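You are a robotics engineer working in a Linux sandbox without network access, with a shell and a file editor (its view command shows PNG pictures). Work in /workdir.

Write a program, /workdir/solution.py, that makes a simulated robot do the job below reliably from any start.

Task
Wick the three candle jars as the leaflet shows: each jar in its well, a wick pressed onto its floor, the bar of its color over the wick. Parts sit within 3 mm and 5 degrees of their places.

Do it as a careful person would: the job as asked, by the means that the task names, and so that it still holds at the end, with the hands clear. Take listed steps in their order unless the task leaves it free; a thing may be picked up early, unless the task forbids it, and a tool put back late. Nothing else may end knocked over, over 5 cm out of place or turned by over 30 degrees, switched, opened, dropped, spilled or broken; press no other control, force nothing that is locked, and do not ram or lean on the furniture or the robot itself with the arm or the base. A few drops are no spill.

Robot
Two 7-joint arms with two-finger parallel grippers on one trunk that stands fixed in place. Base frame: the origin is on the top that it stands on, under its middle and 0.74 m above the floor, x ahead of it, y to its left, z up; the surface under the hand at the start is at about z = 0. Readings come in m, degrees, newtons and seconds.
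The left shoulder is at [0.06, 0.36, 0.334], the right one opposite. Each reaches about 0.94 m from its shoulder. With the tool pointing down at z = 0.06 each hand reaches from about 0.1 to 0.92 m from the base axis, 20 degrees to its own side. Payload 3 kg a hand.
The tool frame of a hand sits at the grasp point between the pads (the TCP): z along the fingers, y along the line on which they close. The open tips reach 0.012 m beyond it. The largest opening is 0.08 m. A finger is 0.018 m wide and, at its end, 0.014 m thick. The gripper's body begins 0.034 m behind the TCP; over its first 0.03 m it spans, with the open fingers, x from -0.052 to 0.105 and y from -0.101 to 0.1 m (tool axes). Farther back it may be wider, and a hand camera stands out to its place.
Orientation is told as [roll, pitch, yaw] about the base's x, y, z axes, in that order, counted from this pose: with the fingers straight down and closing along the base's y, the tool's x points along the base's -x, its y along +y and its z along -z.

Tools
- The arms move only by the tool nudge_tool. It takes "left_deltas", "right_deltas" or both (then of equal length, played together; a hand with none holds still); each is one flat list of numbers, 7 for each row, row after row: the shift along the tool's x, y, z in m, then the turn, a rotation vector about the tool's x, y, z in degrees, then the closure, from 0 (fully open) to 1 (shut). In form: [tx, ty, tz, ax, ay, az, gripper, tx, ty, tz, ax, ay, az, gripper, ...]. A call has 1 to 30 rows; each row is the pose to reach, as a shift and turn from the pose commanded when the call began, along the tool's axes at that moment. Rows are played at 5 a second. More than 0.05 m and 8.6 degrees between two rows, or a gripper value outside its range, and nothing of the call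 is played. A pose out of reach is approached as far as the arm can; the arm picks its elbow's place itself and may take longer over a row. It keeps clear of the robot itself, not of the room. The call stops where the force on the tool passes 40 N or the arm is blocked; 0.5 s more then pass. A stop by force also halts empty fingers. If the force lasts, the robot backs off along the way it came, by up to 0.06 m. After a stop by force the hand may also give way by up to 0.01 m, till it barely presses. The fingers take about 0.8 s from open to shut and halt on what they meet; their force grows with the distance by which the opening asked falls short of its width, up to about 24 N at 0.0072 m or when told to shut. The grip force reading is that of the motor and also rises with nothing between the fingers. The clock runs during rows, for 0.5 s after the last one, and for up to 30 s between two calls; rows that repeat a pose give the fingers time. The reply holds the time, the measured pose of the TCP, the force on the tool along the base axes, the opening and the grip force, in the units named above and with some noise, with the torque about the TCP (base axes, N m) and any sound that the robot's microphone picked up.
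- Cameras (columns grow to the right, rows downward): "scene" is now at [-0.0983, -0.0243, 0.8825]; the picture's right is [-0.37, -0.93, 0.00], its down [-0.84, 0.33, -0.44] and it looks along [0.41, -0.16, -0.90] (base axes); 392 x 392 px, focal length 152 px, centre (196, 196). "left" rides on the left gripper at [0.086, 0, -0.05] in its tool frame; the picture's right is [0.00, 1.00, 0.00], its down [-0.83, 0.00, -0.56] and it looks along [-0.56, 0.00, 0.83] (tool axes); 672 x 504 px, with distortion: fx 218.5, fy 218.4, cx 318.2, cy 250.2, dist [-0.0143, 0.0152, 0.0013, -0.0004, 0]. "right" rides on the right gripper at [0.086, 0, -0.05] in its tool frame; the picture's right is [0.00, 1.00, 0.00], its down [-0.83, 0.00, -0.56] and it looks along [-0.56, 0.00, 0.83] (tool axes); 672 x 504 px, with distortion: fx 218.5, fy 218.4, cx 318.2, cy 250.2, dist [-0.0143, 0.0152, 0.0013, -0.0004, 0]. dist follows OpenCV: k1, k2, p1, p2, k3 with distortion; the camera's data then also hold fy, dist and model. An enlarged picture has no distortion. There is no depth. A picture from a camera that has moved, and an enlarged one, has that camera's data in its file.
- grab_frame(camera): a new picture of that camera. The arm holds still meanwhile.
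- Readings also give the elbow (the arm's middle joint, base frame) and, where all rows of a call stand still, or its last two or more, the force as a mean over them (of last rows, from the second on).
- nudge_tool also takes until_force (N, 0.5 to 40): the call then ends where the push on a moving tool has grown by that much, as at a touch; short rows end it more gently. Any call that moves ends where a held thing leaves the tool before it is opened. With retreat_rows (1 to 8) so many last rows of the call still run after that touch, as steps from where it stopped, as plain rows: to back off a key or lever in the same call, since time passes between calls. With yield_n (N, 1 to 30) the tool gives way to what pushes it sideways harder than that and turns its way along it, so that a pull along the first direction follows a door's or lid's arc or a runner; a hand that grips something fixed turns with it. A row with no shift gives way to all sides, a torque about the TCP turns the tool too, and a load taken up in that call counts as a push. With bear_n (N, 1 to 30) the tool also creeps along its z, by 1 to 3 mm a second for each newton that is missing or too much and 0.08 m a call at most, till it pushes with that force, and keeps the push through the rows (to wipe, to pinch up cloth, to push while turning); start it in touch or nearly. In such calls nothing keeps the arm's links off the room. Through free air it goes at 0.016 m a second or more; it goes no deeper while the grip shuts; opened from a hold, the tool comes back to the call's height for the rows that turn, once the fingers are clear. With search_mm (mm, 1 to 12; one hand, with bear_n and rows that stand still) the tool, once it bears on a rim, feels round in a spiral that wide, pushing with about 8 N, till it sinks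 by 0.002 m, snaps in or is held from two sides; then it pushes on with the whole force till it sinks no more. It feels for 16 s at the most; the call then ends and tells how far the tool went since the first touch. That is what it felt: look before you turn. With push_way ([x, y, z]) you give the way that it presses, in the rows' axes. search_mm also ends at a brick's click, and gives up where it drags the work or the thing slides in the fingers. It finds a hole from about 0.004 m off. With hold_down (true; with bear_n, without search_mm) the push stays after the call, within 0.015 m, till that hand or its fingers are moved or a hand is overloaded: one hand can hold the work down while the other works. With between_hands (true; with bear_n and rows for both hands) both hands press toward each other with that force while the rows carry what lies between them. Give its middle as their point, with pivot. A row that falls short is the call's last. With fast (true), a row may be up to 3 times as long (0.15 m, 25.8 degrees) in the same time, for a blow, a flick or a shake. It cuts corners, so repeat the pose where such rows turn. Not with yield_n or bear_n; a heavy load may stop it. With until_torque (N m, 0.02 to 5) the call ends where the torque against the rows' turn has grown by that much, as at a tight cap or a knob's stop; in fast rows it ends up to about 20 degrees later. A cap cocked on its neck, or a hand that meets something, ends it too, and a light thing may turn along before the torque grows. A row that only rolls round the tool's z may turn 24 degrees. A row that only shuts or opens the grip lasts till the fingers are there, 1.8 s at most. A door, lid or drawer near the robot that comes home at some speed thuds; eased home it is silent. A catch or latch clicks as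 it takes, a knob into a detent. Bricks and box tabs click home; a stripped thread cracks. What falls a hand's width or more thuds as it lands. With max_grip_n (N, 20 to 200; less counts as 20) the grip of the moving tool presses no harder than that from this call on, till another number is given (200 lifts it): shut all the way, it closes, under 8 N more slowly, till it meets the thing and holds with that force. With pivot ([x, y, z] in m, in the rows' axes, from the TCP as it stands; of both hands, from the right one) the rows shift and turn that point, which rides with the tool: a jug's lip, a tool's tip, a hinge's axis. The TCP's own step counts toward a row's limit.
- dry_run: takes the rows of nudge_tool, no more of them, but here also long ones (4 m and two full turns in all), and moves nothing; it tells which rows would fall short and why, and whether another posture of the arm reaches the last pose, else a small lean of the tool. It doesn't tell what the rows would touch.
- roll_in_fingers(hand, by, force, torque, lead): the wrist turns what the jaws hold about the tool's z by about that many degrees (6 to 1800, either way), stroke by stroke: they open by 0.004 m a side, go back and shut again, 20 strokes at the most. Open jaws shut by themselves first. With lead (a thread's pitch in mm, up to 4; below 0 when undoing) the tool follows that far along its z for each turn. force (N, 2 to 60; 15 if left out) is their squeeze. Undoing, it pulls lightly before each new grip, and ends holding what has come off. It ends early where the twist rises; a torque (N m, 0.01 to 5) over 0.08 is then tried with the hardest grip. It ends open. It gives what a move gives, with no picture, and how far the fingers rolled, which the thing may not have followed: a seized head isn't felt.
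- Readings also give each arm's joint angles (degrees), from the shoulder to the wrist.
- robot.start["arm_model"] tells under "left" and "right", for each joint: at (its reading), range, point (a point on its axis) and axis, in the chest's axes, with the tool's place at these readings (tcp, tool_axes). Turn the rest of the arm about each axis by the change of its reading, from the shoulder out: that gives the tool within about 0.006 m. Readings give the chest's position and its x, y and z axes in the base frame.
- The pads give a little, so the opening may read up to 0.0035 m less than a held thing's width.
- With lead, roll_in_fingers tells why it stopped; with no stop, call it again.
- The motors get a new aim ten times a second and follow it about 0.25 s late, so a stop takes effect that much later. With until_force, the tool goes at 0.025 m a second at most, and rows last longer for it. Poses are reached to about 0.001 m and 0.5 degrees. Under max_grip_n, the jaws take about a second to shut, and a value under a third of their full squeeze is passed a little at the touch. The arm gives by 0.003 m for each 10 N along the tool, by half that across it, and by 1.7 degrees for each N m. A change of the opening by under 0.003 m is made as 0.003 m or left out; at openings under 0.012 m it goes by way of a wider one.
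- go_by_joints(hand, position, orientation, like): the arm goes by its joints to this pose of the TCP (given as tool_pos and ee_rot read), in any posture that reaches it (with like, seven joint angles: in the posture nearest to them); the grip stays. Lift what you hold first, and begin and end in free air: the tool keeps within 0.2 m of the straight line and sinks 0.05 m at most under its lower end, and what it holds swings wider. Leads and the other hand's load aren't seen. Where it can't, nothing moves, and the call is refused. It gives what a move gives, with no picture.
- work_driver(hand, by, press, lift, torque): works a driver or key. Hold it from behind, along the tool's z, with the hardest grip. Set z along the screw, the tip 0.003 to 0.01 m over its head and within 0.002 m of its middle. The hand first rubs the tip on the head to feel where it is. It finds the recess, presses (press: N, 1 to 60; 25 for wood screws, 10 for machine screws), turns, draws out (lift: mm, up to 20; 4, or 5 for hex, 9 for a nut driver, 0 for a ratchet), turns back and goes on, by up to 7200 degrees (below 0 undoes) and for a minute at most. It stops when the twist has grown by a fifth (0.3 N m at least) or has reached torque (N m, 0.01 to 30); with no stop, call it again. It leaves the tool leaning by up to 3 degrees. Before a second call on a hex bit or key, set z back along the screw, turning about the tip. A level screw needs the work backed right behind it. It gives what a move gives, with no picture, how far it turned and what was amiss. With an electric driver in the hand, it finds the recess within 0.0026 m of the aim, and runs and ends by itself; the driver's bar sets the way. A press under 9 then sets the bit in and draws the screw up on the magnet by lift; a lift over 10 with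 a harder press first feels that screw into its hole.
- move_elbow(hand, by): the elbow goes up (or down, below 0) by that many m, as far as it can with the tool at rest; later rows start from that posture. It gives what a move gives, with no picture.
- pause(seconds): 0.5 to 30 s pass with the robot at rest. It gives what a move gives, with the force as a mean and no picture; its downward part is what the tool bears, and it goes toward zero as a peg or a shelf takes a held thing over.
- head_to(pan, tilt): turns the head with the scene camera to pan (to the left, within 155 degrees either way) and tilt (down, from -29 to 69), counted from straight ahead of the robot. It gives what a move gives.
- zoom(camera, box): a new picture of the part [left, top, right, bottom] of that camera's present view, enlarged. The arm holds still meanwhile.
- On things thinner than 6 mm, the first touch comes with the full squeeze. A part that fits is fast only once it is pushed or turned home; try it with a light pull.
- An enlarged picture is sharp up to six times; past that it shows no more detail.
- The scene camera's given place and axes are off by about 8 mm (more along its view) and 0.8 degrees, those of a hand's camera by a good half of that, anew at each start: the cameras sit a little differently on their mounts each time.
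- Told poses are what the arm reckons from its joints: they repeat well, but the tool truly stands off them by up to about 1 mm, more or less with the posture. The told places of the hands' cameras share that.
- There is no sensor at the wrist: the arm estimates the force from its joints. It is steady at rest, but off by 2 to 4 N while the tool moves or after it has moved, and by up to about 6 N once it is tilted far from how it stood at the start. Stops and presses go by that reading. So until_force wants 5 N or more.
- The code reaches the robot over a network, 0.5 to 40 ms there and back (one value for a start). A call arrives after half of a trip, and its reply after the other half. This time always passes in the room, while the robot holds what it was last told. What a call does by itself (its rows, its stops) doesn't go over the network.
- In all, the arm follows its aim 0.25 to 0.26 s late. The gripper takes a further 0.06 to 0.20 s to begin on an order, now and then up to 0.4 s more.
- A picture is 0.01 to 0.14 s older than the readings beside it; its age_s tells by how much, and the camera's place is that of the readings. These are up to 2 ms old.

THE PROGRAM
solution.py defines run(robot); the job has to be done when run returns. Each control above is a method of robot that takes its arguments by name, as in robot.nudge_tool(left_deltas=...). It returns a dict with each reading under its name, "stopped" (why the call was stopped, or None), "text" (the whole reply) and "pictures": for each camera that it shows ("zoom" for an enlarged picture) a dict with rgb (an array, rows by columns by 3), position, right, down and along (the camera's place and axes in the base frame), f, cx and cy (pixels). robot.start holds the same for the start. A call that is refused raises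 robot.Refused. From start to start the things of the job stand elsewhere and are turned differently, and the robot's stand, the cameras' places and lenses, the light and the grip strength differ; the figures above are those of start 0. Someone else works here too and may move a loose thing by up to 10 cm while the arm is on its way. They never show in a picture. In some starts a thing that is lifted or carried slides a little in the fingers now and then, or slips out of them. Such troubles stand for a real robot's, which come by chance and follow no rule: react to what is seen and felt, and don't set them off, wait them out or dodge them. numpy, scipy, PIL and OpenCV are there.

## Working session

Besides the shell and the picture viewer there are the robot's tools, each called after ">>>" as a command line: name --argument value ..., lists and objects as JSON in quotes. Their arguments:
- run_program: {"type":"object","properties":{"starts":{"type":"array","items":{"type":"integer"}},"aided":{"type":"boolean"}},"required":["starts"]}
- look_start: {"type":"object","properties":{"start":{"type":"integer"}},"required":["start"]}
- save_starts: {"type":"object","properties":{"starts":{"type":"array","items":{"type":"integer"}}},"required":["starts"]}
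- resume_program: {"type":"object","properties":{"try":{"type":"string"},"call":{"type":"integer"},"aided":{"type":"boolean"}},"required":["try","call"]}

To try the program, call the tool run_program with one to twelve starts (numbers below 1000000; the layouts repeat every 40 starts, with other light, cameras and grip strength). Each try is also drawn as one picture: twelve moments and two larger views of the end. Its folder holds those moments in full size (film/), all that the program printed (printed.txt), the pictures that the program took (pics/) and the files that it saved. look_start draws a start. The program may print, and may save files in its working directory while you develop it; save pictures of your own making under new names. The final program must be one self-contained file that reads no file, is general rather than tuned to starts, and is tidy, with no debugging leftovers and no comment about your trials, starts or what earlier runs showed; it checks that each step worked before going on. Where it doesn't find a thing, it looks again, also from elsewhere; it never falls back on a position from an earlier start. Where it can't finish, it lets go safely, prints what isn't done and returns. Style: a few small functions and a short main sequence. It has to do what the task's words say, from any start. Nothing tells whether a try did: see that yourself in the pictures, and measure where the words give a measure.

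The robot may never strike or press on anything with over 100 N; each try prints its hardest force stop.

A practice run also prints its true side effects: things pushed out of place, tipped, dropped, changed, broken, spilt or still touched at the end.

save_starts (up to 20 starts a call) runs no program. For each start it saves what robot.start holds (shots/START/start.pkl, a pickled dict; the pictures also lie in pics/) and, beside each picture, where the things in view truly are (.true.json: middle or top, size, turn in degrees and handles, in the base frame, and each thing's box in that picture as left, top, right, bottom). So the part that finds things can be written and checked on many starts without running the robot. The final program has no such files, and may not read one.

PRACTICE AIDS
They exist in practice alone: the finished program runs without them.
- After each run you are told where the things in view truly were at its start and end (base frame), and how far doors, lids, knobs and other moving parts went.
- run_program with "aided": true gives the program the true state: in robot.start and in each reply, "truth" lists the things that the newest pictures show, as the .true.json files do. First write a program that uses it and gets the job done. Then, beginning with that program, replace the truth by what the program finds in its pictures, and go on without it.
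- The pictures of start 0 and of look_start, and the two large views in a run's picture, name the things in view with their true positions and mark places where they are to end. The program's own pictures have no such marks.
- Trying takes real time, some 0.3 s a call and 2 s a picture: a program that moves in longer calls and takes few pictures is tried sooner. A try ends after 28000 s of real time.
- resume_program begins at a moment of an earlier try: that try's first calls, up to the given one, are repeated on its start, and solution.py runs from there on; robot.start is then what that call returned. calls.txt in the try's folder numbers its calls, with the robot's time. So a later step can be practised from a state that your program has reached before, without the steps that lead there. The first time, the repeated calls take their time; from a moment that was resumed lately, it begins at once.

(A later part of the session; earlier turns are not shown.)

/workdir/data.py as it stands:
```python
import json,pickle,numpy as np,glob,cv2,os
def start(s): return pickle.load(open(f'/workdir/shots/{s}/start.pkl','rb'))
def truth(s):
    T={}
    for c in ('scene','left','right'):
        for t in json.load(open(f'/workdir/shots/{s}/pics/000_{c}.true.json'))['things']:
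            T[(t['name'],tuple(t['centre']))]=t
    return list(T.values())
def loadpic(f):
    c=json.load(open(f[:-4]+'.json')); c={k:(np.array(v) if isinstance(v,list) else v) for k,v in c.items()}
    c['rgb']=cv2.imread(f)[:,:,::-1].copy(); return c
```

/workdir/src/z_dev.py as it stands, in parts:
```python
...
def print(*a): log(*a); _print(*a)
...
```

```bash
cd /workdir; cat src/d_task.py; cat src/z_dev.py
```

```text
# ---------------------------------------------------------------- the things

class Grasp:
    """A way to hold a part: the hand's turns and tilts on it, the TCP's height, and the part's width there."""

    def __init__(self, turns, tilts, height, width, spare=0.016, lead=0.0, places=(0,)):
        self.height, self.width, self.opening = height, width, min(width + spare, FULLY_OPEN)
        self.frames = np.array([[frame(shifted([0, along, height, turn, tilt], lead * np.sin(np.radians(tilt))))
                                 for turn in turns] for tilt, along in grid(tilts, places)])

    def poses(self, at):
        """The hand's poses on a part, by variant and by turn; under the table where it would have to roll."""
        hands = frame(at) @ self.frames
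        tips_clear = abs(hands[..., 2, :3]) @ [0.009, 0, 0.012] + 0.0022
        hands[..., 2, 3] += np.clip(tips_clear - hands[..., 2, 3], 0, 0.006)
        return np.where(abs(hands[..., 2, 1:2]) < 0.15, pose_of(hands), [0, 0, -1, 0, 0])


class Thing:
    """A loose thing. A part has a seat in the tray, which it enters from `entry` above."""

    def __init__(self, kind, colour, shapes, footprint, grasps=(), seat=0.0, entry=0.0):
        self.kind, self.colour, self.name = kind, colour, f"{colour} {kind}"
        self.patch, self.shape, self.tumbled = shapes
        self.footprint, self.grasps, self.seat, self.entry = footprint, grasps, seat, entry
        self.is_round = footprint[0] == 0
        self.pose, self.tries = None, 0
        self.done, self.astray, self.out_of_socket = False, False, False

    def corners(self, margin):
        return self.shape.box(self.pose, margin)

    def measure(self, picture, guess, doubt, finest=0.0003):
        """The pose near a guess that a picture shows, and its score."""
        shape = self.patch if self.out_of_socket or abs(guess[4]) > 45 else self.shape
        return picture.fit(shape, guess, [doubt, doubt, 0, 0 if self.is_round else 3, 0], finest)

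    def confirm(self, picture, guess, outline, needed):
        """Take a rough match as the thing's pose if its finer edges agree."""
        if outline > 0.35:
            pose, detail = self.measure(picture, guess, 0.003, 0.0005)
            if (outline + detail) / 2 > (needed if self.is_round or pose[4] else 0.71):
                pose[3] -= 0 if self.pose is None else 180 * round((pose[3] - self.pose[3]) / 180)
                self.pose = pose
                return True
        return False

    def stays(self, picture):
        """Whether a picture shows the thing about where it was."""
        reach = [0.006, 0.006, 0, 0 if self.is_round else 5, 0]
        return (self.pose is not None and not self.astray
                and self.confirm(picture, *picture.fit(self.patch, self.pose, reach), 0.5))

    def turns_up(self, picture):
        """Whether a picture shows the thing anywhere on the table; one that is astray, in any stance."""
        size, turns = 2 * max(self.footprint[::2]), (0,) if self.is_round else range(0, 180, 12)
        if self.astray:
            pose, score = fit_tumbled([picture], (self.patch, self.tumbled), picture.spots(self.patch, size)[:4], 0.03)
            self.pose = pose if score > 0.5 else self.pose
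            return score > 0.5
        standing = self.pose is None or self.pose[2] < 0.005
        return standing and self.confirm(picture, *picture.search(self.patch, size, turns), 0.6)


def make_parts(colour):
    """The jar, wick and bar that belong together.

    The first grasp of each sets it in the tray; the others are for a part that is hemmed in or has toppled.
    """
    radius, height, _ = JARS[colour]
    length, wick_foot, bar_foot = 2 * radius + 0.013, WELL_FLOOR + JAR_FLOOR, WELL_FLOOR + height - BAR_FEET
    around, askew = range(0, 360, 15), [side + skew for side in (90, 270) for skew in (-30, -15, 15, 30)]
    any_tilt, places = (-15, 0, 15, *TILTS), (0, -0.018, 0.018)
    jar_grasps = [*(Grasp(around, tilts, height - 0.01, 2 * radius)
                    for tilts in ((21, *TILTS), (-52, -42, -20, 0, 67, 77), (-75, -60, 90))),
                  Grasp(around, (105, 120, 135), 0.01, 2 * radius)]
    wick_grasps = [Grasp(around, TILTS, WICK_LENGTH - 0.01, 0.003),
                   *(Grasp(around, (-57, -48, -39, 62, 72, 82), z, 0.003, lead=0.008) for z in (0.05, 0.065))]
    bar_grasps = [*(Grasp((0, 180), tilts, z, length, 0.012, lead) for tilts, z, lead in (
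                      (TILTS, 0.018, 0.008), (any_tilt, 0.018, 0.008),
                      ((-43, 66), 0.013, 0.012), ((-90, -75, -60), 0.011, 0.011),
                      ((-133, 156), -0.003, 0.008), ((-180, -165, -148), -0.003, 0.008))),
                  Grasp((90, 270), any_tilt, 0.018, 0.02, 0.016, 0.008, places),
                  Grasp(askew, any_tilt, 0.018, 0.02, 0.028, 0.008, places)]
    return (Thing("jar", colour, jar_shapes(colour), (0, 0, radius), jar_grasps, WELL_FLOOR, TRAY_TOP - WELL_FLOOR),
            Thing("wick", colour, WICK, (0, 0, 0.005), wick_grasps, wick_foot, height - JAR_FLOOR),
            Thing("bar", colour, bar_shapes(colour, length), (0.01, length / 2, 0),
                  bar_grasps, bar_foot, wick_foot + WICK_LENGTH - bar_foot))


class Bench:
    """The working arm, and what is known of the table."""

    def __init__(self, robot):
        self.robot, self.arm, self.tray, self.leaflet = robot, None, None, None
        self.jars, self.wicks, bars = zip(*map(make_parts, JARS))
        self.bars = tuple(sorted(bars, key=lambda bar: bar.seat))
        self.parts = self.jars + self.wicks + self.bars
        self.holder = Thing("holder", "wick", HOLDER, (0.025, 0.085, 0))
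        self.sightings, self.grips_tried = [], []
        self.held, self.grasp, self.hold, self.taken_from = None, None, None, None
        self.least_room = ENOUGH_ROOM

    def holds(self):
        """Whether the fingers stand as wide as the part that they took."""
        return bool(self.held) and -min(0.004, self.grasp.width / 2) < self.arm.width - self.grasp.width < 0.002

    def home(self, part):
        return shifted(raised(self.tray, part.seat), 0, JARS[part.colour][2])

    def filled(self):
        """The bench as it will be once the jars and wicks are set."""
        later = copy.copy(self)
        later.parts = [*map(copy.copy, self.jars + self.wicks), *self.bars]
        for part in later.parts[:-len(self.bars)]:
            part.pose, part.done = self.home(part), True
        return later

    def obstacles(self, without=()):
        things = [thing for thing in [self.holder, *self.parts] if thing not in [*without, self.held]]
        found = [(thing.pose, *thing.footprint, thing.shape.height) for thing in things if thing.pose is not None]
        unseen = [(np.zeros(5), 1, 1, 0, 0.1)] if len(found) < len(things) else []
        leaflet = [(shifted(self.leaflet, foot) + [0, 0, -0.005, 0, lean], 0.012, 0.208, 0.005, length)
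                   for foot, lean, length in ((0.012, 30, 0.31), (0.18, -9, 0.272))]
        return [*ROBOT, *leaflet, (self.tray, 0.044, 0.145, 0, TRAY_TOP), *found, *unseen]

    def merit(self, poses, opening, without=()):
        """The clearance at each pose, a little less where the arm is strained."""
        flat = poses.reshape(-1, 5)
        room = self.arm.room(flat, hand_points(opening), self.obstacles(without))
        return (np.minimum(room, 0.014) * self.arm.ease(flat)).reshape(poses.shape[:-1])

    def travel(self, goals, above=0.0):
        """Go `above` the first of these poses that a way leads to, and tell which it was."""
        points = hand_points(self.arm.opening)
        if self.held:
            points = np.vstack([points, apply(self.hold, box_faces(*self.held.shape.corners[[0, -1]].T))])
        for goal in goals[:14]:
            way = self.arm.route(raised(goal, above), points, self.obstacles(), goal)
            if way is not None:
                if not self.arm.follow(way):
                    if self.held:
                        self.held.pose = pose_of(self.arm.at @ self.hold)
                    raise Trouble(f"the arm was held up on its way ({self.arm.stopped})")
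                return goal
        raise NoRoom("the arm finds no clear way")

    def overlook(self, spot, height, turn=0):
        """Bring the hand's camera over a spot, with the hand turned from its bearing by about `turn`."""
        facing = np.array([*spot[:2], height, self.arm.polar(spot)[1] + turn, 0])
        choices = grid([0, 0.03, 0.07, 0.12], [0, -20, 20, -45, 45, -80, 80], TILTS[:2])
        poses = np.array([shifted(facing + [0, 0, up, aside, tilt], 0.04 + height / 3) for up, aside, tilt in choices])
        clear = self.arm.room(poses, hand_points(self.arm.opening), self.obstacles()) > 0.025
        self.travel(poses[clear][np.argsort(np.abs(choices[clear]) @ [600, 1, 3])])


# ---------------------------------------------------------------- finding

def choose_arm(bench):
    """Find tray and leaflet with the head's camera; take the arm at the tray and park the other."""
    camera, area = Camera(bench.robot, "scene"), ((0.1, 0.7), (-0.5, 0.5))
    table = grid(*area, [0])
    for pan in (None, 0, -30, 30):
        if pan is not None:
            bench.robot.head_to(pan=pan, tilt=60)
        eye = camera.shoot().told
        bench.tray, score = camera.shoot(table, eye).search(TRAY, 0.08, range(0, 180, 6), area)
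        if score > 0.35:
            break
    else:
        raise Trouble("the tray is not to be seen")
    side, other = ("left", "right") if bench.tray[1] > 0 else ("right", "left")
    bench.arm, idle = Arm(bench.robot, side), Arm(bench.robot, other)
    idle.go(np.r_[idle.pose[:2], 0.45, idle.pose[3:]])
    idle.go(np.array([0.33, 0.2 * idle.sign, 0.55, 0, 0]))
    bench.leaflet, score = camera.shoot(table, eye).leaflet()
    idle.go(np.array([0.25, 0.31 * idle.sign, 0.66, 0, 0]))
    if score < 0.3:
        raise Trouble("the leaflet is not to be seen")


def sight_screws(bench, along, height, turn, doubt):
    """Look at the tray, whose place is known within `doubt`, and note where its screws show."""
    bench.overlook(shifted(bench.tray, 0, along), height, turn)
    picture = bench.arm.look(TRAY.box(bench.tray, doubt))
    tray, _ = picture.fit(TRAY, bench.tray, [doubt, doubt, doubt / 2, 150 * doubt, 0], 0.001)
    for index, screw in enumerate(apply(frame(tray), SCREWS)):
        pose, score = picture.fit(SCREW, [*screw, 0, 0], [0.003, 0.003, 0, 0, 0], 0.0003)
        if score > 0.45:
            bench.sightings.append((picture, index, picture.pixels(pose[:3])))


def calibrate(bench):
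    """Work out how the hand's camera truly sits and where the tray is, from the sightings of its screws."""
    def unpack(values):
        return rigid(values[:3], Rotation.from_rotvec(values[3:6])), np.r_[values[6:8], 0, values[8], 0]

    def misses(values):
        correction, tray = unpack(values)
        screws = apply(frame(tray), SCREWS)
        return np.hstack([picture.pixels(screws[index], picture.told @ correction) - pixel
                          for picture, index, pixel in bench.sightings] + [values[:3] * 60, values[3:6] * 40])

    rough = least_squares(misses, np.r_[np.zeros(6), bench.tray[[0, 1, 3]]], x_scale="jac")
    result = least_squares(misses, rough.x, x_scale="jac", loss="soft_l1")
    if len(bench.sightings) < 7 or np.median(abs(result.fun)) > 1.5:
        raise Trouble("the tray's screws could not be measured")
    bench.arm.camera.correction, tray = unpack(result.x)
    bench.leaflet[:2] += tray[:2] - bench.tray[:2]
    bench.tray = tray


def orient_tray(bench):
    """Turn the tray's pose so that the wells lie in the order of their sizes."""
    bench.overlook(bench.tray, 0.12)
    picture = bench.arm.look(TRAY.box(bench.tray, 0))
    fits = [picture.fit(WELLS, bench.tray + [0, 0, 0, turn, 0], [0.001, 0.001, 0, 0, 0]) for turn in (0, 180)]
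    bench.tray[3] = max(fits, key=lambda fit: fit[1])[0][3]


def learn_table(bench):
    """Calibrate the hand's camera on the tray, and find all the parts."""
    for along, turn in ((0, -60), (0, 60), (-0.1, 0), (0.1, 0), (0.05, -30), (-0.05, 30), (0.05, 80), (-0.05, -80)):
        if len(bench.sightings) < 13:
            with contextlib.suppress(NoRoom):
                sight_screws(bench, along, 0.19, turn, 0.04)
    calibrate(bench)
    find(bench, bench.parts)
    for along in (-0.09, 0.09):
        sight_screws(bench, along, 0.08, 0, 0.004)
    calibrate(bench)
    orient_tray(bench)


def track_wicks(bench, picture):
    """List the wicks that show in their sockets, or where they were last seen."""
    seen = []
    for wick, socket in zip(bench.wicks, apply(frame(bench.holder.pose), SOCKETS)):
        if wick.out_of_socket and not wick.done:
            seen += [wick] if wick.stays(bench.arm.look(wick.corners(0.02))) else []
        elif not wick.done:
            wick.pose = np.r_[socket, 0, 0]
            pose, score = wick.measure(picture, wick.pose, 0.003, 0.0005)
            if score > 0.4:
                wick.pose = pose
                seen.append(wick)
    return seen


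def survey(bench):
    """Take a wide picture, bring the loose things up to date with it, and list those it shows."""
    picture, things = bench.arm.look(), [bench.holder, *bench.jars, *bench.bars]
    seen = [thing for thing in things if thing.done or thing.stays(picture)]
    rest = picture.without(apply(frame(bench.leaflet), LEAFLET.outline[:, :3]))
    for thing in sorted(things, key=lambda thing: thing.astray - (thing in seen)):
        if thing not in seen and thing.turns_up(rest):
            seen.append(thing)
        if thing.pose is not None:
            rest = rest.without(thing.corners(0.002))
    return seen + ([] if bench.holder.pose is None else track_wicks(bench, picture))


def find(bench, parts):
    """Look over the table from one place after another, till each of these parts was seen."""
    arm, missing = bench.arm, set(parts)
    tour = arm.unpolar([[distance, -arm.sign * bearing, 0, 0, 0] for distance, bearing in LOOKOUTS])
    for spot in [part.pose for part in parts if part.pose is not None][:1] + list(tour):
        with contextlib.suppress(NoRoom):
            bench.overlook(spot, 0.22)
            missing -= {part for part in survey(bench) if not part.astray or examine(bench, part, part.pose)}
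        if not missing:
            return
    raise Trouble("not found: " + ", ".join(part.name for part in missing))


def views(bench, middle, reach):
    """Pictures from up to three sides of what lies within reach of a point."""
    facing, pictures = np.r_[middle, bench.arm.polar(np.r_[middle, 0, 0])[1], 0], []
    bench.arm.opening = FULLY_OPEN
    for ahead, aside in ((0, -0.14), (0.09, 0), (0, 0.14), (-0.08, 0), (-0.12, 0.12), (-0.12, -0.12)):
        if len(pictures) < 3:
            with contextlib.suppress(NoRoom):
                bench.overlook(shifted(facing, ahead, aside), 0.14)
                pictures.append(bench.arm.look(grid((-reach, reach), (-reach, reach), (0, 0.07)) + [*middle[:2], 0]))
< truncated lines 287-376 >
...arest(grasp.poses(pose), grip)
    arm.settle(grip)
    arm.fingers(0)
    bench.held, bench.grasp, bench.taken_from = part, grasp, pose
    bench.hold = squared(part, np.linalg.inv(frame(pose)) @ arm.at)
    check_grip(bench)
    arm.go(raised(grip, 0.03), 0.015)
    check_grip(bench)


def check_grip(bench):
    bench.held.pose = pose_of(bench.arm.at @ bench.hold)
    if not bench.holds():
        raise Trouble(f"the {bench.held.name} is not in the fingers")


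def check_hold(bench):
    """See how the held part sits in the fingers now."""
    check_grip(bench)
    part, within = bench.held, bench.arm.at @ bench.hold
    slide, score = bench.arm.look(part.corners(0.012)).fit_held(part.shape, within, bench.grasp.height)
    if score < 0.5:
        raise Trouble(f"the {part.name} is not to be seen in the fingers")
    bench.hold = bench.hold @ frame(slide)


def holding_at(bench, goal, height=0.0):
    """The hand's pose that has the held part at a height over the goal."""
    return pose_of(frame(raised(goal, height)) @ np.linalg.inv(bench.hold))


def carry(bench, goal, height):
    """Bring the held part over its goal; give the pose that it is to have there."""
    goals = goal + grid([0], [0], [0], range(0, 360, 15 if bench.held.is_round else 180), [0])
    hands = np.array([holding_at(bench, pose) for pose in goals])
    merits = bench.merit(hands, bench.grasp.opening, company(bench, bench.held, goal))
    hand = bench.travel(hands[np.argsort(-merits)[:np.sum(merits > bench.least_room - ENOUGH_ROOM)]], above=height)
    check_grip(bench)
    return goals[np.argmin(abs(hands - hand).sum(1))]


def touch_down(bench, goal):
    """Lower the held part till it is felt to stand; give its height over the goal."""
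    arm = bench.arm
    if arm.go(holding_at(bench, goal, 0.004), 0.004, until_force=7):
        arm.go(holding_at(bench, goal, -0.008), 0.0015, until_force=6)
    check_grip(bench)
    return bench.held.pose[2] - goal[2]


def press(arm):
    """Press a wick that touches the floor, until its tab is heard to take."""
    for force in (10, 15, 22):
        if "snap" not in arm.text:
            arm.go(raised(arm.pose, -0.008), 0.0015, until_force=force)
    return "snap" in arm.text


def seat(bench, goal):
    """Line the held part up with its seat and lower it in."""
    arm, part = bench.arm, bench.held
    close = 0.014 if part.kind == "wick" else part.entry + 0.005
    for _ in range(3):
        check_hold(bench)
        arm.go(holding_at(bench, goal, part.entry + 0.01))
        arm.go(holding_at(bench, goal, close), 0.01, until_force=6)
        check_hold(bench)
        arm.settle(holding_at(bench, goal, close))
        height = touch_down(bench, goal)
        if height < 0.012 and press(arm) if part.kind == "wick" else height < 0.004:
            return
        arm.go(holding_at(bench, goal, part.entry + 0.014))
    raise Trouble(f"the {part.name} does not go home")


def let_go(bench, rise):
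    bench.arm.fingers(max(bench.arm.opening, bench.arm.width + 0.013) if bench.held else bench.arm.opening)
    bench.held = None
    bench.arm.go(raised(bench.arm.pose, rise), 0.015)


def is_home(bench, part):
    """Whether a close picture shows a jar or a bar within its tolerance."""
    home = bench.home(part)
    pose, score = part.measure(bench.arm.look(part.shape.box(home, 0.01)), home, 0.002)
    part.done = score > 0.75 and apart(pose, home) < 0.003 and abs(pose[3] - home[3]) < 5
    if part.done:
        part.pose, part.astray = pose, False
    return part.done


def set_part(bench, part):
    """Take a part, seat it in the tray and see that it is there; a wick has been heard to stick by then."""
    home = bench.home(part)
    take(bench, part, part.grasps[0], home)
    seat(bench, carry(bench, home, part.entry + (0.012 if part.kind == "jar" else 0.016)))
    let_go(bench, part.entry + 0.012 if part.kind == "bar" else 0.05)
    if part.kind == "wick":
        part.pose, part.done = home, True
    elif not is_home(bench, part):
        raise Trouble(f"the {part.name} is not in its place")


def free_spots(bench, part):
    """Poses on the open table where the fingers can get at a part with ease, nearest first."""
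    arm, later, grasp = bench.arm, bench.filled(), part.grasps[0]
    spots = arm.unpolar(grid(np.arange(0.3, 0.56, 0.035), np.arange(-30, 90, 6) * -arm.sign, [0], [-45, 0, 45], [0]))
    room = clearance(apply(frame(spots), box_faces(*part.shape.corners[[0, -1]].T)), bench.obstacles([part]))
    spots = sorted(spots[room > 0.035], key=lambda spot: apart(spot, part.pose))
    easy = (spot for spot in spots if later.merit(grasp.poses(spot)[0], grasp.opening, [part]).max() > 0.011)
    return itertools.islice(easy, 0, 25, 4)


def put_down(bench, spots):
    """Put the held part on the first of these spots that a way leads to.

    It is turned as near to upright as the hand can tilt, and tips the last bit onto its side or its foot by itself.
    """
    part = bench.held
    tilts = np.array((-26, 48) if part.kind == "bar" else (-35, 60)) - holding_at(bench, np.zeros(5))[4]
    lean = np.clip(0, *tilts)
    lean = np.clip(np.sign(lean) * 90 * ((abs(lean) + 64) // 90), *tilts)
    for spot in spots:
        with contextlib.suppress(NoRoom):
            touch_down(bench, carry(bench, np.r_[spot[:2], part.shape.resting(lean), spot[3], lean], 0.03))
            part.pose = part.pose if lean else part.pose * [1, 1, 0, 1, 0]
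            return let_go(bench, 0.06)
    raise Trouble(f"there is no room to put the {part.name} down")


def lay_out(bench, part):
    """Take a hemmed-in or toppled part any way that there is room for, and put it in the open."""
    for grasp in sorted(part.grasps[1:], key=lambda grasp: -min(grips(bench, part, grasp)[1], 0.006)):
        with contextlib.suppress(NoRoom):
            take(bench, part, grasp)
            break
    else:
        raise NoRoom(f"there is no room to take the {part.name}")
    put_down(bench, free_spots(bench, part))
    if part.pose[4] or part.kind == "wick":
        find_again(bench, part)


def recover(bench):
    """After a mishap: put down what is still in the fingers, and get the hand clear."""
    if bench.holds():
        try:
            return put_down(bench, itertools.chain(free_spots(bench, bench.held), [bench.taken_from]))
        except Trouble:
            if bench.holds():
                bench.arm.go(raised(bench.arm.pose, -0.2), 0.004, until_force=6)
    if bench.held:
        bench.held.pose = bench.held.pose * [1, 1, 0, 1, 0]
    let_go(bench, 0.06)


def free_hemmed_bars(bench):
    """Lay out the bars that could hardly be taken once the tray is filled."""
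    for bar in bench.bars:
        now, later = (max(grips(state, bar, grasp)[1] for grasp in bar.grasps) for state in (bench, bench.filled()))
        if later < 0.007 and now > later + 0.001:
            try:
                lay_out(bench, bar)
            except Trouble:
                recover(bench)
                find_again(bench, bar)


def attempt(bench, part):
    """One try at a part; where the hand has no room for it, make room or ask for less."""
    try:
        set_part(bench, part)
        bench.least_room = ENOUGH_ROOM
    except NoRoom:
        with contextlib.suppress(NoRoom):
            if not bench.held and (part.tries % 2 or grips(bench, part, part.grasps[0])[1] < 0.011):
                return lay_out(bench, part)
        bench.least_room = max(bench.least_room - 0.002, -ENOUGH_ROOM)
        if bench.held:
            raise


def set_all(bench, parts):
    """Bring each of these parts to its place, with fresh tries after a mishap; jars that have room go first."""
    def promise(part):
        room = grips(bench, part, part.grasps[0], bench.home(part))[1] if part.kind == "jar" else 0
        return np.clip(room, 0, 0.007) - 0.003 * (part.tries // 3)

    while not all(part.done for part in parts):
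        part = max((part for part in parts if not part.done), key=promise)
        if part.tries > 11:
            raise Trouble(f"too many mishaps with the {part.name}")
        try:
            attempt(bench, part)
        except Trouble as trouble:
            print(f"Trying again: {trouble}.")
            recover(bench)
            find_again(bench, part)
        part.tries += 1


def check_bars(bench):
    """Look at the bars once more, and set anew any that has been turned or shifted."""
    for bar in bench.bars:
        bench.overlook(bar.pose, 0.15)
        if not is_home(bench, bar):
            find_again(bench, bar)
    set_all(bench, bench.bars)


def run(robot):
    bench = Bench(robot)
    try:
        choose_arm(bench)
        learn_table(bench)
        free_hemmed_bars(bench)
        for parts in (bench.jars, bench.wicks, bench.bars):
            set_all(bench, parts)
        check_bars(bench)
        print("All three jars are wicked.")
    except (Trouble, robot.Refused) as trouble:
        print(f"Stopped: {trouble}. Not done:", ", ".join(part.name for part in bench.parts if not part.done))
        if bench.arm:
            recover(bench)


# ================= DEV ONLY
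import time, pickle, traceback
np.set_printoptions(precision=4, suppress=True, linewidth=220)
DEV = dict(n=0, truth=[], t=0, bench=None, pics={})
class Spy:
    def __init__(s, r): s.r = r; s.start = r.start; s.Refused = r.Refused
    def __getattr__(s, k):
        f = getattr(s.r, k)
        def g(**kw):
            d = f(**kw); DEV['n'] += 1
            if 'time_s' in d: DEV['t'] = d['time_s']
            if d.get('truth') and k == 'zoom': DEV['truth'] = d['truth']
            extra = [l for l in d['text'].split('\n') if 'heard' in l]
            if k == 'nudge_tool':
                side = 'left' if 'left_deltas' in kw else 'right'
                if d['stopped'] or extra:
                    log('  nudge', {a: b for a, b in kw.items() if 'deltas' not in a}, d[side + '_tool_pos'], d[side + '_ee_rot'], 'w', d[side + '_grip_width'], 'F', d[side + '_wrist_force'], extra, (d['stopped'] or '').split('): ')[-1][:40])
            if k == 'dry_run' and 'short' in d['text']: log('  dry', d['text'][:200].replace('\n', ' '))
            if k == 'zoom':
                b = DEV['bench']
                DEV['pics'][DEV['n']] = dict(truth=d.get('truth'), cor=b.arm.camera.correction if b and b.arm else None, white=b.arm.camera.white if b and b.arm else None, at=b.arm.at if b and b.arm else None, hold=b.hold if b else None, held=b.held.name if b and b.held else None, tray=b.tray if b else None)
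            return d
        return g
_print = print
def log(*a):
    with open('log.txt', 'a') as f: _print(f"[{DEV['n']} {DEV['t']:.0f}s]", *a, file=f)
def print(*a): log(*a); _print(*a)
def true_of(th, pose):
    nm = {'jar': th.colour + ' candle jar', 'bar': th.colour + ' centering bar', 'wick': 'wick', 'holder': 'wick holder'}[th.kind]
    c = [t for t in DEV['truth'] if t['name'] == nm]
    if not c or pose is None: return ''
    mid = apply(frame(pose), [[0, 0, th.shape.height / 2]])[0]
    t = min(c, key=lambda t: np.linalg.norm(t['centre'] - mid))
    return f"e{np.round((mid - t['centre']) * 1000, 1)}" + ('' if th.is_round else f"y{wrap(pose[3] - t['yaw'] - 90, 180):.1f}") + (f" TILT {t['tilt']}" if t['tilt'] else '')
def wrapf(name, after, before=None):
    f = globals()[name]
    def g(*a, **k):
        if before: before(*a)
        r = f(*a, **k); after(r, *a); return r
    globals()[name] = g
LAST = {}
def wrapm(cls, name):
    f = getattr(cls, name)
    def g(*a, **k):
        r = f(*a, **k); LAST[name] = r; return r
    setattr(cls, name, g)
for m in ('fit', 'fit_held', 'search', 'leaflet'): wrapm(Picture, m)
wrapf('choose_arm', lambda r, b: log('tray', LAST['search'], 'leaflet', LAST['leaflet']))
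def _cal(r, b):
    c = b.arm.camera.correction; sc = apply(frame(b.tray), SCREWS)
    res = np.array([np.linalg.norm(p.pixels(sc[i], p.told @ c) - q) * np.linalg.norm(p.told[:3, 3] - sc[i]) / p.f * 1000 for p, i, q in b.sightings])
    log('calib', c[:3, 3], Rotation.from_matrix(c[:3, :3]).as_rotvec(degrees=True), 'tray', b.tray, 'leaflet', b.leaflet, 'res mm', np.round(res, 1))
wrapf('calibrate', _cal)
wrapf('orient_tray', lambda r, b: log('tray', b.tray))
wrapf('survey', lambda r, b: log('survey', b.arm.pose[:3], ' | '.join(f"{t.name} {true_of(t, t.pose)}" for t in r if not t.done)))
wrapf('approach', lambda r, b, p, g, goal: log('grip', p.name, r, 'polar', b.arm.polar(r), 'merit', b.merit(r, g.opening, [p])))
wrapf('take', lambda r, b, p, g, *_: log('taken', p.name, p.pose, 'score %.2f' % LAST['fit'][1], true_of(p, p.pose), 'w', b.arm.width, 'hold', pose_of(b.hold)))
wrapf('check_hold', lambda r, b: log('hold slide', LAST['fit_held'][0], 'score %.2f' % LAST['fit_held'][1], true_of(b.held, pose_of(b.arm.at @ b.hold)), 'at', b.arm.pose))
wrapf('seat', lambda r, b, goal: log('seated, off mm', np.round((pose_of(b.arm.at @ b.hold) - goal)[:3] * 1000, 1)))
wrapf('is_home', lambda r, b, p: log('HOME' if r else 'NOT HOME', p.name, 'off mm', np.round((LAST['fit'][0] - b.home(p))[:4] * [1000, 1000, 1000, 1], 1), 'score %.2f' % LAST['fit'][1], true_of(p, p.pose)))
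wrapf('put_down', lambda r, b, p: log('put down'))
wrapf('attempt', lambda r, b, p: p.done or log('attempt open', p.name, b.least_room))
wrapf('lay_out', lambda r, b, p: log('made room', p.pose))
wrapf('fit_tumbled', lambda r, *a: LAST.update(tumbled=r[1], views=len(a[0])))
wrapf('examine', lambda r, b, p, near: log('examined', r, p.name, p.pose, 'views %d score %.2f' % (LAST['views'], LAST['tumbled']), true_of(p, p.pose)))
DROP = {}
_follow = Arm.follow
def follow(s, poses, **o):
    b = DEV['bench']; import sys
    if b.held and b.held.name in DROP and sys._getframe(1).f_code.co_name == 'travel' and sys._getframe(3).f_code.co_name == 'set_part':
        back, up, tilt = DROP.pop(b.held.name)
        d = np.array([apart(q, poses[-1]) for q in poses]); k = max(1, int(np.argmax(d < back + 0.03)))
        at = poses[k] + (poses[-1] - poses[k]) * [1, 1, 0, 0, 0] * max(0, 1 - back / max(d[k], 1e-3)); at[2] += up; at[4] += tilt
        if tilt: at[2] = up
        _follow(s, poses[:k]); _follow(s, line(pose_of(s.aim), at, 0.02)); s.opening = 0.08; _follow(s, [at, at, at]); s.go(raised(at, 0.08)); s.fingers(0)
        log('DROPPED', b.held.name, at); s.stopped = 'dropped'; b.hold = frame([0, 0, -0.08, 0, 0]) @ b.hold; b.hold = np.linalg.inv(s.at) @ frame([*at[:2], 0, at[3], 0]); return False
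    return _follow(s, poses, **o)
Arm.follow = follow
_set_all = set_all
def set_all(b, parts):
    if parts is b.jars or not ONLY_JARS: _set_all(b, parts)
ONLY_JARS = False
_B = Bench.__init__
def _init(s, r): _B(s, r); DEV['bench'] = s
Bench.__init__ = _init
_run = run
def run(robot):
    t = time.time()
    try: _run(Spy(robot))
    finally:
        pickle.dump(DEV['pics'], open('pics.pkl', 'wb')); log('end real %.0f s, cpu %.0f s' % (time.time() - t, time.process_time()))
```

```bash
cd /workdir; sed -n 278,385p src/d_task.py
```

```text
def views(bench, middle, reach):
    """Pictures from up to three sides of what lies within reach of a point."""
    facing, pictures = np.r_[middle, bench.arm.polar(np.r_[middle, 0, 0])[1], 0], []
    bench.arm.opening = FULLY_OPEN
    for ahead, aside in ((0, -0.14), (0.09, 0), (0, 0.14), (-0.08, 0), (-0.12, 0.12), (-0.12, -0.12)):
        if len(pictures) < 3:
            with contextlib.suppress(NoRoom):
                bench.overlook(shifted(facing, ahead, aside), 0.14)
                pictures.append(bench.arm.look(grid((-reach, reach), (-reach, reach), (0, 0.07)) + [*middle[:2], 0]))
    return pictures


def examine(bench, part, near):
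    """See how a part that is astray stands, leans or lies near a pose; tell whether it is there."""
    middle, is_wick = part.shape.box(near, 0).mean(0), part.kind == "wick"
    pictures = views(bench, middle, 0.1 if is_wick else 0.055)
    places = grid(middle[:1], middle[1:2], [middle[2], middle[2], 0.01, 0.04, 0.07])
    if is_wick and pictures:
        places = cream_places(pictures, middle)
        places = places[clearance(places[:, None], bench.obstacles([part])) > 0.003][:300]
    pose, score = fit_tumbled(pictures, (part.patch, part.tumbled), places, 0.08 if len(pictures) > 1 else 0.03)
    if score > (0.45 if is_wick else 0.55):
        pose = mouth_up(pictures, part.shape, pose) if part.kind == "jar" and abs(pose[4]) > 60 else pose
        part.pose, part.astray = pose * [1, 1, pose[2] > 0.004, 1, 0] if abs(pose[4]) < 5 else pose, False
    return not part.astray


def find_again(bench, part):
    """After a mishap, see where the part is now."""
    home, part.astray, part.out_of_socket = bench.home(part), True, part.kind == "wick"
    if part.kind == "wick":
        if not any(examine(bench, part, near) for near in (part.pose, home, bench.holder.pose)):
            raise Trouble(f"not found: {part.name}")
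    elif apart(part.pose, home) > 0.02 or not (is_home(bench, part) or examine(bench, part, home)):
        find(bench, [part])


# ---------------------------------------------------------------- handling

def company(bench, part, at):
    """The things that the hand may come close to when it has this part at a pose."""
    on_its_jar = part.kind != "jar" and apart(at, bench.home(part)) < 0.01
    return [part] + [other for other in bench.parts if other.done and on_its_jar]


def grips(bench, part, grasp, goal=None):
    """The poses to grip a part from, so that it can also be set down at the goal; best first, and the best merit."""
    poses = grasp.poses(part.pose)
    merits = bench.merit(poses, grasp.opening, company(bench, part, part.pose))
    if goal is not None:
        putting = bench.merit(grasp.poses(goal), grasp.opening, company(bench, part, goal)).max(1, keepdims=True)
        merits = np.minimum(merits, putting) * 0.9 + np.maximum(merits, putting) * 0.1
    best = poses.reshape(-1, 5)[np.argsort(-merits.ravel())[:np.sum(merits > bench.least_room)]]
    tries = [sum(apart(pose, old) < 0.008 and abs(wrap(pose[3] - old[3])) < 20 for old in bench.grips_tried)
             for pose in best]
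    return best[np.argsort(tries, kind="stable")], merits.max()


def nearest(poses, pose):
    misses = poses.reshape(-1, 5) - pose
    misses[:, 3] = wrap(misses[:, 3])
    return pose + misses[np.argmin(abs(misses) @ [500, 500, 0, 1, 1])]


def approach(bench, part, grasp, goal):
    """Hover over a part until a fresh look agrees with the plan; give the pose to grip it from."""
    bench.arm.opening = grasp.opening
    for _ in range(3):
        grip = bench.travel(grips(bench, part, grasp, goal)[0], above=0.06)
        if part not in survey(bench):
            find(bench, [part])
            continue
        grip = nearest(grasp.poses(part.pose), grip)
        room = bench.merit(grip, grasp.opening, company(bench, part, part.pose))
        if apart(grip, bench.arm.pose) < 0.012 and room > bench.least_room - 0.002:
            return grip
    raise Trouble(f"the {part.name} does not keep its place")


def squared(part, hand):
    """The part's frame in the hand once the pads have squared it; `hand` is their frame on it before that."""
    hand = pose_of(hand)
    if part.is_round:
        hand = pose_of(frame([0, 0, 0, -hand[3], 0]) @ frame(hand))
    hold = np.linalg.inv(frame([*hand[:3], 90 * round(hand[3] / 90), hand[4]]))
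    hold[1, 3] = 0
    return hold


def take(bench, part, grasp, goal=None):
    """Grip a part and lift it."""
    arm, grip = bench.arm, approach(bench, part, grasp, goal)
    bench.grips_tried.append(grip)
    if not (arm.go(raised(grip, 0.05)) and arm.go(grip, 0.01, until_force=7)):
        raise Trouble(f"the hand met something on its way down to the {part.name}")
    pose, score = part.measure(arm.look(part.corners(0.008)), part.pose, 0.002)
    if score < 0.5 or apart(pose, part.pose) > 0.004:
        raise Trouble(f"the {part.name} is not between the fingers")
    grip = nearest(grasp.poses(pose), grip)
    arm.settle(grip)
    arm.fingers(0)
    bench.held, bench.grasp, bench.taken_from = part, grasp, pose
    bench.hold = squared(part, np.linalg.inv(frame(pose)) @ arm.at)
    check_grip(bench)
    arm.go(raised(grip, 0.03), 0.015)
    check_grip(bench)
```

```bash
cd /workdir; cat lg.sh; ls runs | tail -5; ls runs/019*; cat rl.py; cat kin.py; cat feas.py
```

```text
#!/bin/bash
# lg.sh RUN startpattern count width
grep -v "dry\|hold slide\|calib\|force on the tool\|survey\|seated" runs/$1/log.txt | awk "/${2:-tray}/{f=1} f" | sed 's/  */ /g; s/polar \[[^]]*\] //; s/\(merit -\?0\.[0-9][0-9][0-9][0-9]\)[0-9]*/\1/; s/ hold \[.*//' | cut -c1-${4:-150} | head -${3:-50}
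018_start3
018_start6
018_start9
019_start10
019_start6
runs/019_start10:
calls.txt
film
film.png
log.txt
pics
pics.pkl
printed.txt
solution.py

runs/019_start6:
calls.txt
film
film.png
log.txt
pics
pics.pkl
printed.txt
solution.py
import glob,pickle,json,re,numpy as np,cv2
from PIL import Image
from final import *
np.set_printoptions(precision=4,suppress=True,linewidth=200)
def loadpic(f):
    d=json.load(open(f[:-4]+'.json')); d={k:(np.array(v) if isinstance(v,list) else v) for k,v in d.items()}; d['rgb']=np.array(Image.open(f).convert('RGB')); return d
def runpics(run):
    r=glob.glob(f'runs/{run}*')[0]; info=pickle.load(open(r+'/pics.pkl','rb')); files=sorted(glob.glob(r+'/pics/*_zoom.png'),key=lambda f:int(f.split('/')[-1].split('_')[0]))
    assert len(files)==len(info),(len(files),len(info))
    for (n,i),f in zip(sorted(info.items()),files): i['file']=f
    return info
def pic(i,cor=None):
    d=loadpic(i['file']); w=i['white'] if i['white'] is not None else Picture(d).grey([.3,0])
    return Picture(d,w,(i['cor'] if i['cor'] is not None else np.eye(4)) if cor is None else cor)
def drawp(p,shape,pose,im,col,k=1,within=np.eye(4),r=24):
    F=within@frame([pose]); eyes=apply(np.linalg.inv(F),p.eye[None,:3,3])[:,0]
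    for q in p.pixels(apply(F,shape.silhouette(eyes)[0])[0]): cv2.circle(im,tuple(np.clip((q*k-.5)*16,-1e5,1e5).astype(int)),r,col,-1,cv2.LINE_AA,4)
def img(p,k=1): return cv2.resize(np.clip(p.rgb*255,0,255).astype('u1')[:,:,::-1],None,fx=k,fy=k,interpolation=cv2.INTER_CUBIC)
def tile(ims,cols,w=640,name='v.png'):
    ims=[cv2.resize(i,(w,int(i.shape[0]*w/i.shape[1])),interpolation=cv2.INTER_AREA) for i in ims]
    h=max(i.shape[0] for i in ims); ims=[np.pad(i,((0,h-i.shape[0]),(0,0),(0,0))) for i in ims]
    while len(ims)%cols: ims.append(ims[0]*0)
    cv2.imwrite(name,np.vstack([np.hstack(ims[i:i+cols]) for i in range(0,len(ims),cols)]))
def truth(i,name): return [t for t in i['truth'] if t['name']==name]
import numpy as np
from scipy.spatial.transform import Rotation as Rot
class Chain:
    def __init__(s,start,side):
        m=start['arm_model'][side]; o=np.array(start['chest position']); A=np.array(start['chest axes']).T
        s.at=np.array(m['at']); s.lo,s.hi=np.array(m['range']).T
        s.point=np.array(m['point'])@A.T+o; s.axis=np.array(m['axis'])@A.T; s.axis/=np.linalg.norm(s.axis,axis=1)[:,None]
        s.tcp=A@m['tcp']+o; s.R=Rot.from_matrix(A@np.array(m['tool_axes']).T).as_matrix()
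    def fk(s,q):
        q=np.atleast_2d(q); R=np.tile(np.eye(3),(len(q),1,1)); t=np.zeros((len(q),3)); P=[];A=[]
        for j in range(7):
            P.append(R@s.point[j]+t); A.append(R@s.axis[j])
            R=R@Rot.from_rotvec(np.radians(q[:,j]-s.at[j])[:,None]*s.axis[j]).as_matrix(); t=P[-1]-R@s.point[j]
        return R@s.tcp+t,R@s.R,np.stack(P,1),np.stack(A,1)
    def ik(s,p,R,q,margin=4,n=60):
        q=np.array(q,float); mid=(s.lo+s.hi)/2; half=(s.hi-s.lo)/2
        for k in range(n):
            p1,R1,P,A=s.fk(q)
            e=np.hstack([p-p1,0.2*Rot.from_matrix(R@R1.transpose(0,2,1)).as_rotvec()])
            J=np.concatenate([np.cross(A,p1[:,None]-P),0.2*A],2)
            Ji=J@np.linalg.inv(J.transpose(0,2,1)@J+1e-4*np.eye(6))
            x=(q-mid)/(half); push=-np.sign(x)*np.maximum(0,1-(half-abs(q-mid))/25)**2*0.25
            push[:,2]-=np.radians(q[:,2])*0.08
            push*=k<n-10
            dq=np.degrees(push+(Ji@(e[...,None]-J.transpose(0,2,1)@push[...,None]))[...,0])
            q=np.clip(q+dq/np.maximum(1,abs(dq).max(1)/15)[:,None],s.lo+margin,s.hi-margin)
        return q,np.linalg.norm(e,axis=1)
from data import *
import sys,time
exec(open('final.py').read())
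np.set_printoptions(precision=3,suppress=True,linewidth=200)
trays=pickle.load(open('trays.pkl','rb'))
class R: pass
def bench_of(s):
    r=R(); r.start=start(s); b=Bench(r); T=truth(s); N={t['name']:t for t in T}
    c,a=trays[s]; side='left' if c[1]>0 else 'right'; b.arm=Arm(r,side)
    c=min([(.3058,-.2885),(.2345,-.218),(.2765,.2607)],key=lambda q:apart(q,c)) if s not in (16,39) else c; a=45*np.sign(a); b.tray=np.array([*c,0,a-90,0]); 
    if np.cos(np.radians(b.tray[3]))<0: b.tray[3]+=180
    b.tray[3]+=180
    t=N['leaflet']; L=frame([*t['centre'][:2],0,t['yaw']+90,0]); b.leaflet=pose_of(L@frame([-.0965,0,0,0,0]))
    def P(t): return np.array([*t['centre'][:2],0,t['yaw']+90,0])
    for j in b.jars: j.pose=P(N[j.colour+' candle jar'])
    for j in b.bars: j.pose=P(N[j.colour+' centering bar'])
    N.setdefault('wick holder',{6:dict(centre=[.161,-.042],yaw=-143),12:dict(centre=[.181,-.005],yaw=-145),23:dict(centre=[.205,.081],yaw=-170)}.get(s,dict(centre=[.6,.6],yaw=0)))
    b.holder.pose=P(N['wick holder'])
    for w,q in zip(b.wicks,sorted(apply(frame(b.holder.pose),SOCKETS),key=lambda q:apart(q,b.tray))): w.pose=np.r_[q,0,0]
    return b
if __name__=='__main__':
  for s in range(40):
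    try: b=bench_of(s)
    except KeyError as e: print(s,'missing',e); continue
    o=f'{s} '; b0=bench_of(s)
    for parts in (b.jars,b.wicks,b.bars):
        for _ in range(3):
            waiting=[p for p in parts if not p.done]
            res=[grips(b,p,p.grasps[0],b.home(p)) for p in waiting]; merits=[r[1] for r in res]
            i=np.argmax(np.minimum(merits,.007)) if parts is b.jars else 0; p=waiting[i]
            if merits[i]<.006:
                o+=f" {p.colour[0]}{p.kind[0]} {merits[i]*1000:.0f}"
                if p.kind=='bar': o+=f" late {[round(grips(b,p,g)[1]*1000) for g in p.grasps[1:]]} early {[round(grips(b0,b0.bars[b.bars.index(p)],g)[1]*1000) for g in p.grasps[1:]]}"
            p.pose=b.home(p); p.done=True
    print(o)
```

```bash
cd /workdir; for r in 019_start6 019_start10; do echo == $r; grep -v "hold slide\|calib\|force on the tool\|survey\|seated" runs/$r/log.txt | awk '/DROPPED/{f=1} f' | sed 's/  */ /g' | cut -c1-260 | awk '/dry/{n++; if(n>3) next} !/dry/{n=0} {print}' | head -50; done; python3 - <<'E'
import pickle
s=pickle.load(open('shots/0/start.pkl','rb'))
print(s['arm_model']['right']['range'], s['arm_model']['right']['at'])
E
```

```text
== 019_start6
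[158 211s] DROPPED green wick [ 0.3459 0.1527 0.1451 -43.1209 29.6 ]
[158 211s] Trying again: the arm was held up on its way (dropped).
[169 222s] examined True green wick [ 0.346 0.1526 0. -134.9747 -0. ] views 3 score 0.70 e[-1. 0.6 -0.8]
[173 232s] grip green wick [ 0.3462 0.1526 0.082 -29.9747 30. ] polar [ 0.3535 -35.9234 0.082 5.9486 30. ] merit 0.013995047705564033
[176 237s] Trying again: the green wick is not between the fingers.
[187 248s] examined True green wick [ 0.3462 0.1525 0. 80.2014 0. ] views 3 score 0.68 e[-0.8 0.5 -0.8]
[191 258s] grip green wick [ 0.3466 0.1526 0.082 -54.7986 30. ] polar [ 0.3537 -35.8901 0.082 -18.9084 30. ] merit 0.01395012427688864
[197 266s] taken green wick [ 0.3469 0.1521 0.0311 -54.9 -0. ] score 0.63 e[-0.1 0.1 30.4] w 0.0025 hold [ 0.0407 0. -0.0704 -0. -30. ]
[212 284s] grip orange wick [ 0.1606 -0.041 0.088 -30. 30. ] polar [ 0.4134 -75.9086 0.088 45.9086 30. ] merit 0.013711026385627755
[218 291s] taken orange wick [ 0.1615 -0.0409 0.0361 -30.1997 -0.2002] score 0.82 e[ 0.4 1.2 29.4] w 0.0025 hold [ 0.0412 0. -0.0705 -0. -30.1003]
[224 302s] DROPPED orange wick [ 0.337 0.1786 0.12 -12.4732 -29.9824]
[224 302s] Trying again: the arm was held up on its way (dropped).
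[227 304s] dry left hand would fall short: row 3, 4, 5, 6, 7, 8, 9, 10, 11, 12, 13, 14, 15, 16, 17, 18, 19, 20, 21, 22 (row 3: joint 5, 6 at its end (1 is at the shoulder); short by 0.013 m and 6.0 degrees; another 
[228 304s] dry left hand would fall short: row 3, 4, 5, 6, 7, 8, 9, 10, 11, 12, 13, 14, 15, 16, 17, 18, 19, 20, 21, 22 (row 3: joint 5, 6 at its end (1 is at the shoulder); short by 0.023 m and 6.0 degrees; another 
[229 304s] dry left hand would fall short: row 3, 4, 5, 6, 7, 8, 9, 10, 11, 12, 13, 14, 15, 16, 17, 18, 19, 20, 21, 22, 23, 24, 25 (row 3: joint 5, 6 at its end (1 is at the shoulder); short by 0.008 m and 6.0 degre
[730 304s] examined False orange wick [ 0.337 0.1786 0. -12.4732 -0. ] views 0 score 0.00 e[176. 220.6 -6.8]
[731 304s] dry left hand would fall short: row 3, 4, 5, 6, 7, 8, 9, 10, 11, 12, 13, 14, 15, 16, 17, 18, 19, 20 (row 3: joint 5, 6 at its end (1 is at the shoulder); short by 0.007 m and 6.0 degrees; another posture 
[732 304s] dry left hand would fall short: row 3, 4, 5, 6, 7, 8, 9, 10, 11, 12, 13, 14, 15, 16, 17, 18, 19, 20 (row 3: joint 5, 6 at its end (1 is at the shoulder); short by 0.02 m and 6.0 degrees; another posture o
[733 304s] dry left hand would fall short: row 3, 4, 5, 6, 7, 8, 9, 10, 11, 12, 13, 14, 15, 16, 17, 18, 19, 20, 21 (row 3: joint 5, 6 at its end (1 is at the shoulder); short by 0.004 m and 6.0 degrees; another post
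[1234 304s] examined False orange wick [ 0.337 0.1786 0. -12.4732 -0. ] views 0 score 0.00 e[176. 220.6 -6.8]
[1235 304s] dry left hand would fall short: row 3, 4, 5, 6, 7, 8, 9, 10, 11, 12, 13, 14, 15, 16, 17, 18, 19, 20, 21, 22, 23, 24, 25, 26, 27, 28, 29, 30 (row 3: joint 5, 6 at its end (1 is at the shoulder); short by 0
[1236 304s] dry left hand would fall short: row 3, 4, 5, 6, 7, 8, 9, 10, 11, 12, 13, 14, 15, 16, 17, 18, 19, 20, 21, 22, 23, 24, 25, 26, 27, 28, 29, 30 (row 3: joint 5, 6 at its end (1 is at the shoulder); short by 0
[1237 304s] dry left hand would fall short: row 3, 4, 5, 6, 7, 8, 9, 10, 11, 12, 13, 14, 15, 16, 17, 18, 19, 20, 21, 22, 23, 24, 25, 26, 27, 28, 29, 30 (row 3: joint 5, 6 at its end (1 is at the shoulder); short by 0
[1678 304s] examined False orange wick [ 0.337 0.1786 0. -12.4732 -0. ] views 0 score 0.00 e[176. 220.6 -6.8]
[1678 304s] Stopped: not found: orange wick. Not done: orange wick, blue wick, orange bar, green bar, blue bar
[1680 659s] end real 2080 s, cpu 399 s
== 019_start10
[116 145s] DROPPED green wick [ 0.4183 -0.3445 0.1935 1.7449 29.9562]
[116 145s] Trying again: the arm was held up on its way (dropped).
[127 157s] examined True green wick [ 0.4175 -0.3449 0.0237 123.5845 -0. ] views 3 score 0.74 e[ 0.5 -0.9 -1.1]
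[131 166s] grip green wick [ 0.4179 -0.3448 0.1057 3.5845 30. ] polar [ 0.3582 2.4279 0.1057 1.1566 30. ] merit 0.01399981271812104
[137 173s] taken green wick [ 0.4183 -0.3447 0.0533 3.3502 -0.2 ] score 0.52 e[ 1.1 -0.8 28.5] w 0.0023 hold [ 0.0412 0. -0.0708 -0. -30.1 ]
[152 190s] grip orange wick [ 0.5576 -0.5031 0.088 -15. 30. ] polar [ 0.5177 -16.0505 0.088 1.0505 30. ] merit 0.013999845505904994
[158 198s] taken orange wick [ 0.5573 -0.5028 0.0357 -14.8497 0. ] score 0.79 e[-0.7 -1.8 29. ] w 0.0023 hold [ 0.0414 0. -0.0705 -0. -30.2 ]
[164 210s] DROPPED orange wick [ 0.3827 -0.2634 0.12 20.6205 -29.8 ]
[164 210s] Trying again: the arm was held up on its way (dropped).
[166 212s] examined False orange wick [ 0.3827 -0.2634 0. 20.6205 0. ] views 0 score 0.00 e[ 80.7 20.6 -17.8]
[166 212s] examined False orange wick [ 0.3827 -0.2634 0. 20.6205 0. ] views 0 score 0.00 e[ 80.7 20.6 -17.8]
[166 212s] examined False orange wick [ 0.3827 -0.2634 0. 20.6205 0. ] views 0 score 0.00 e[ 80.7 20.6 -17.8]
[166 212s] Stopped: not found: orange wick. Not done: orange wick, blue wick, orange bar, green bar, blue bar
[168 244s] end real 628 s, cpu 253 s
[[-164.0, 164.0], [-99.0, 99.0], [-164.0, 164.0], [6.0, 174.0], [-164.0, 164.0], [-33.0, 179.0], [-209.0, 119.0]] [-20.73, -21.7, 2.4, 155.93, 1.23, 45.78, -19.36]
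```

```bash
cd /workdir; sed -n 216,228p runs/019_start6/calls.txt | cut -c1-300; grep -m1 "^\[227" runs/019_start6/log.txt; ls runs/019_start6/pics | tail -5; cat runs/019_start6/printed.txt | tail -30 | cut -c1-250
```

```text
216 288.9 s nudge_tool
217 290.1 s nudge_tool
218 291.2 s nudge_tool
219 291.4 s dry_run
220 293.9 s nudge_tool
221 296.2 s nudge_tool
222 297.9 s nudge_tool
223 300.0 s nudge_tool
224 301.5 s nudge_tool
225 302.5 s nudge_tool
226 304.0 s nudge_tool
227 304.8 s dry_run
228 304.9 s dry_run
[227 304s]   dry left hand would fall short: row 3, 4, 5, 6, 7, 8, 9, 10, 11, 12, 13, 14, 15, 16, 17, 18, 19, 20, 21, 22 (row 3: joint 5, 6 at its end (1 is at the shoulder); short by 0.013 m and 6.0 degrees; another 
236_zoom.png
246_zoom.json
246_zoom.png
249_zoom.json
249_zoom.png
Trying again: the arm was held up on its way (stopped in row 1 (left hand): the held thing left the tool; the commanded pose is now the measured one).
Trying again: the arm was held up on its way (dropped).
Trying again: the green wick is not between the fingers.
Trying again: the arm was held up on its way (dropped).
Stopped: not found: orange wick. Not done: orange wick, blue wick, orange bar, green bar, blue bar
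```

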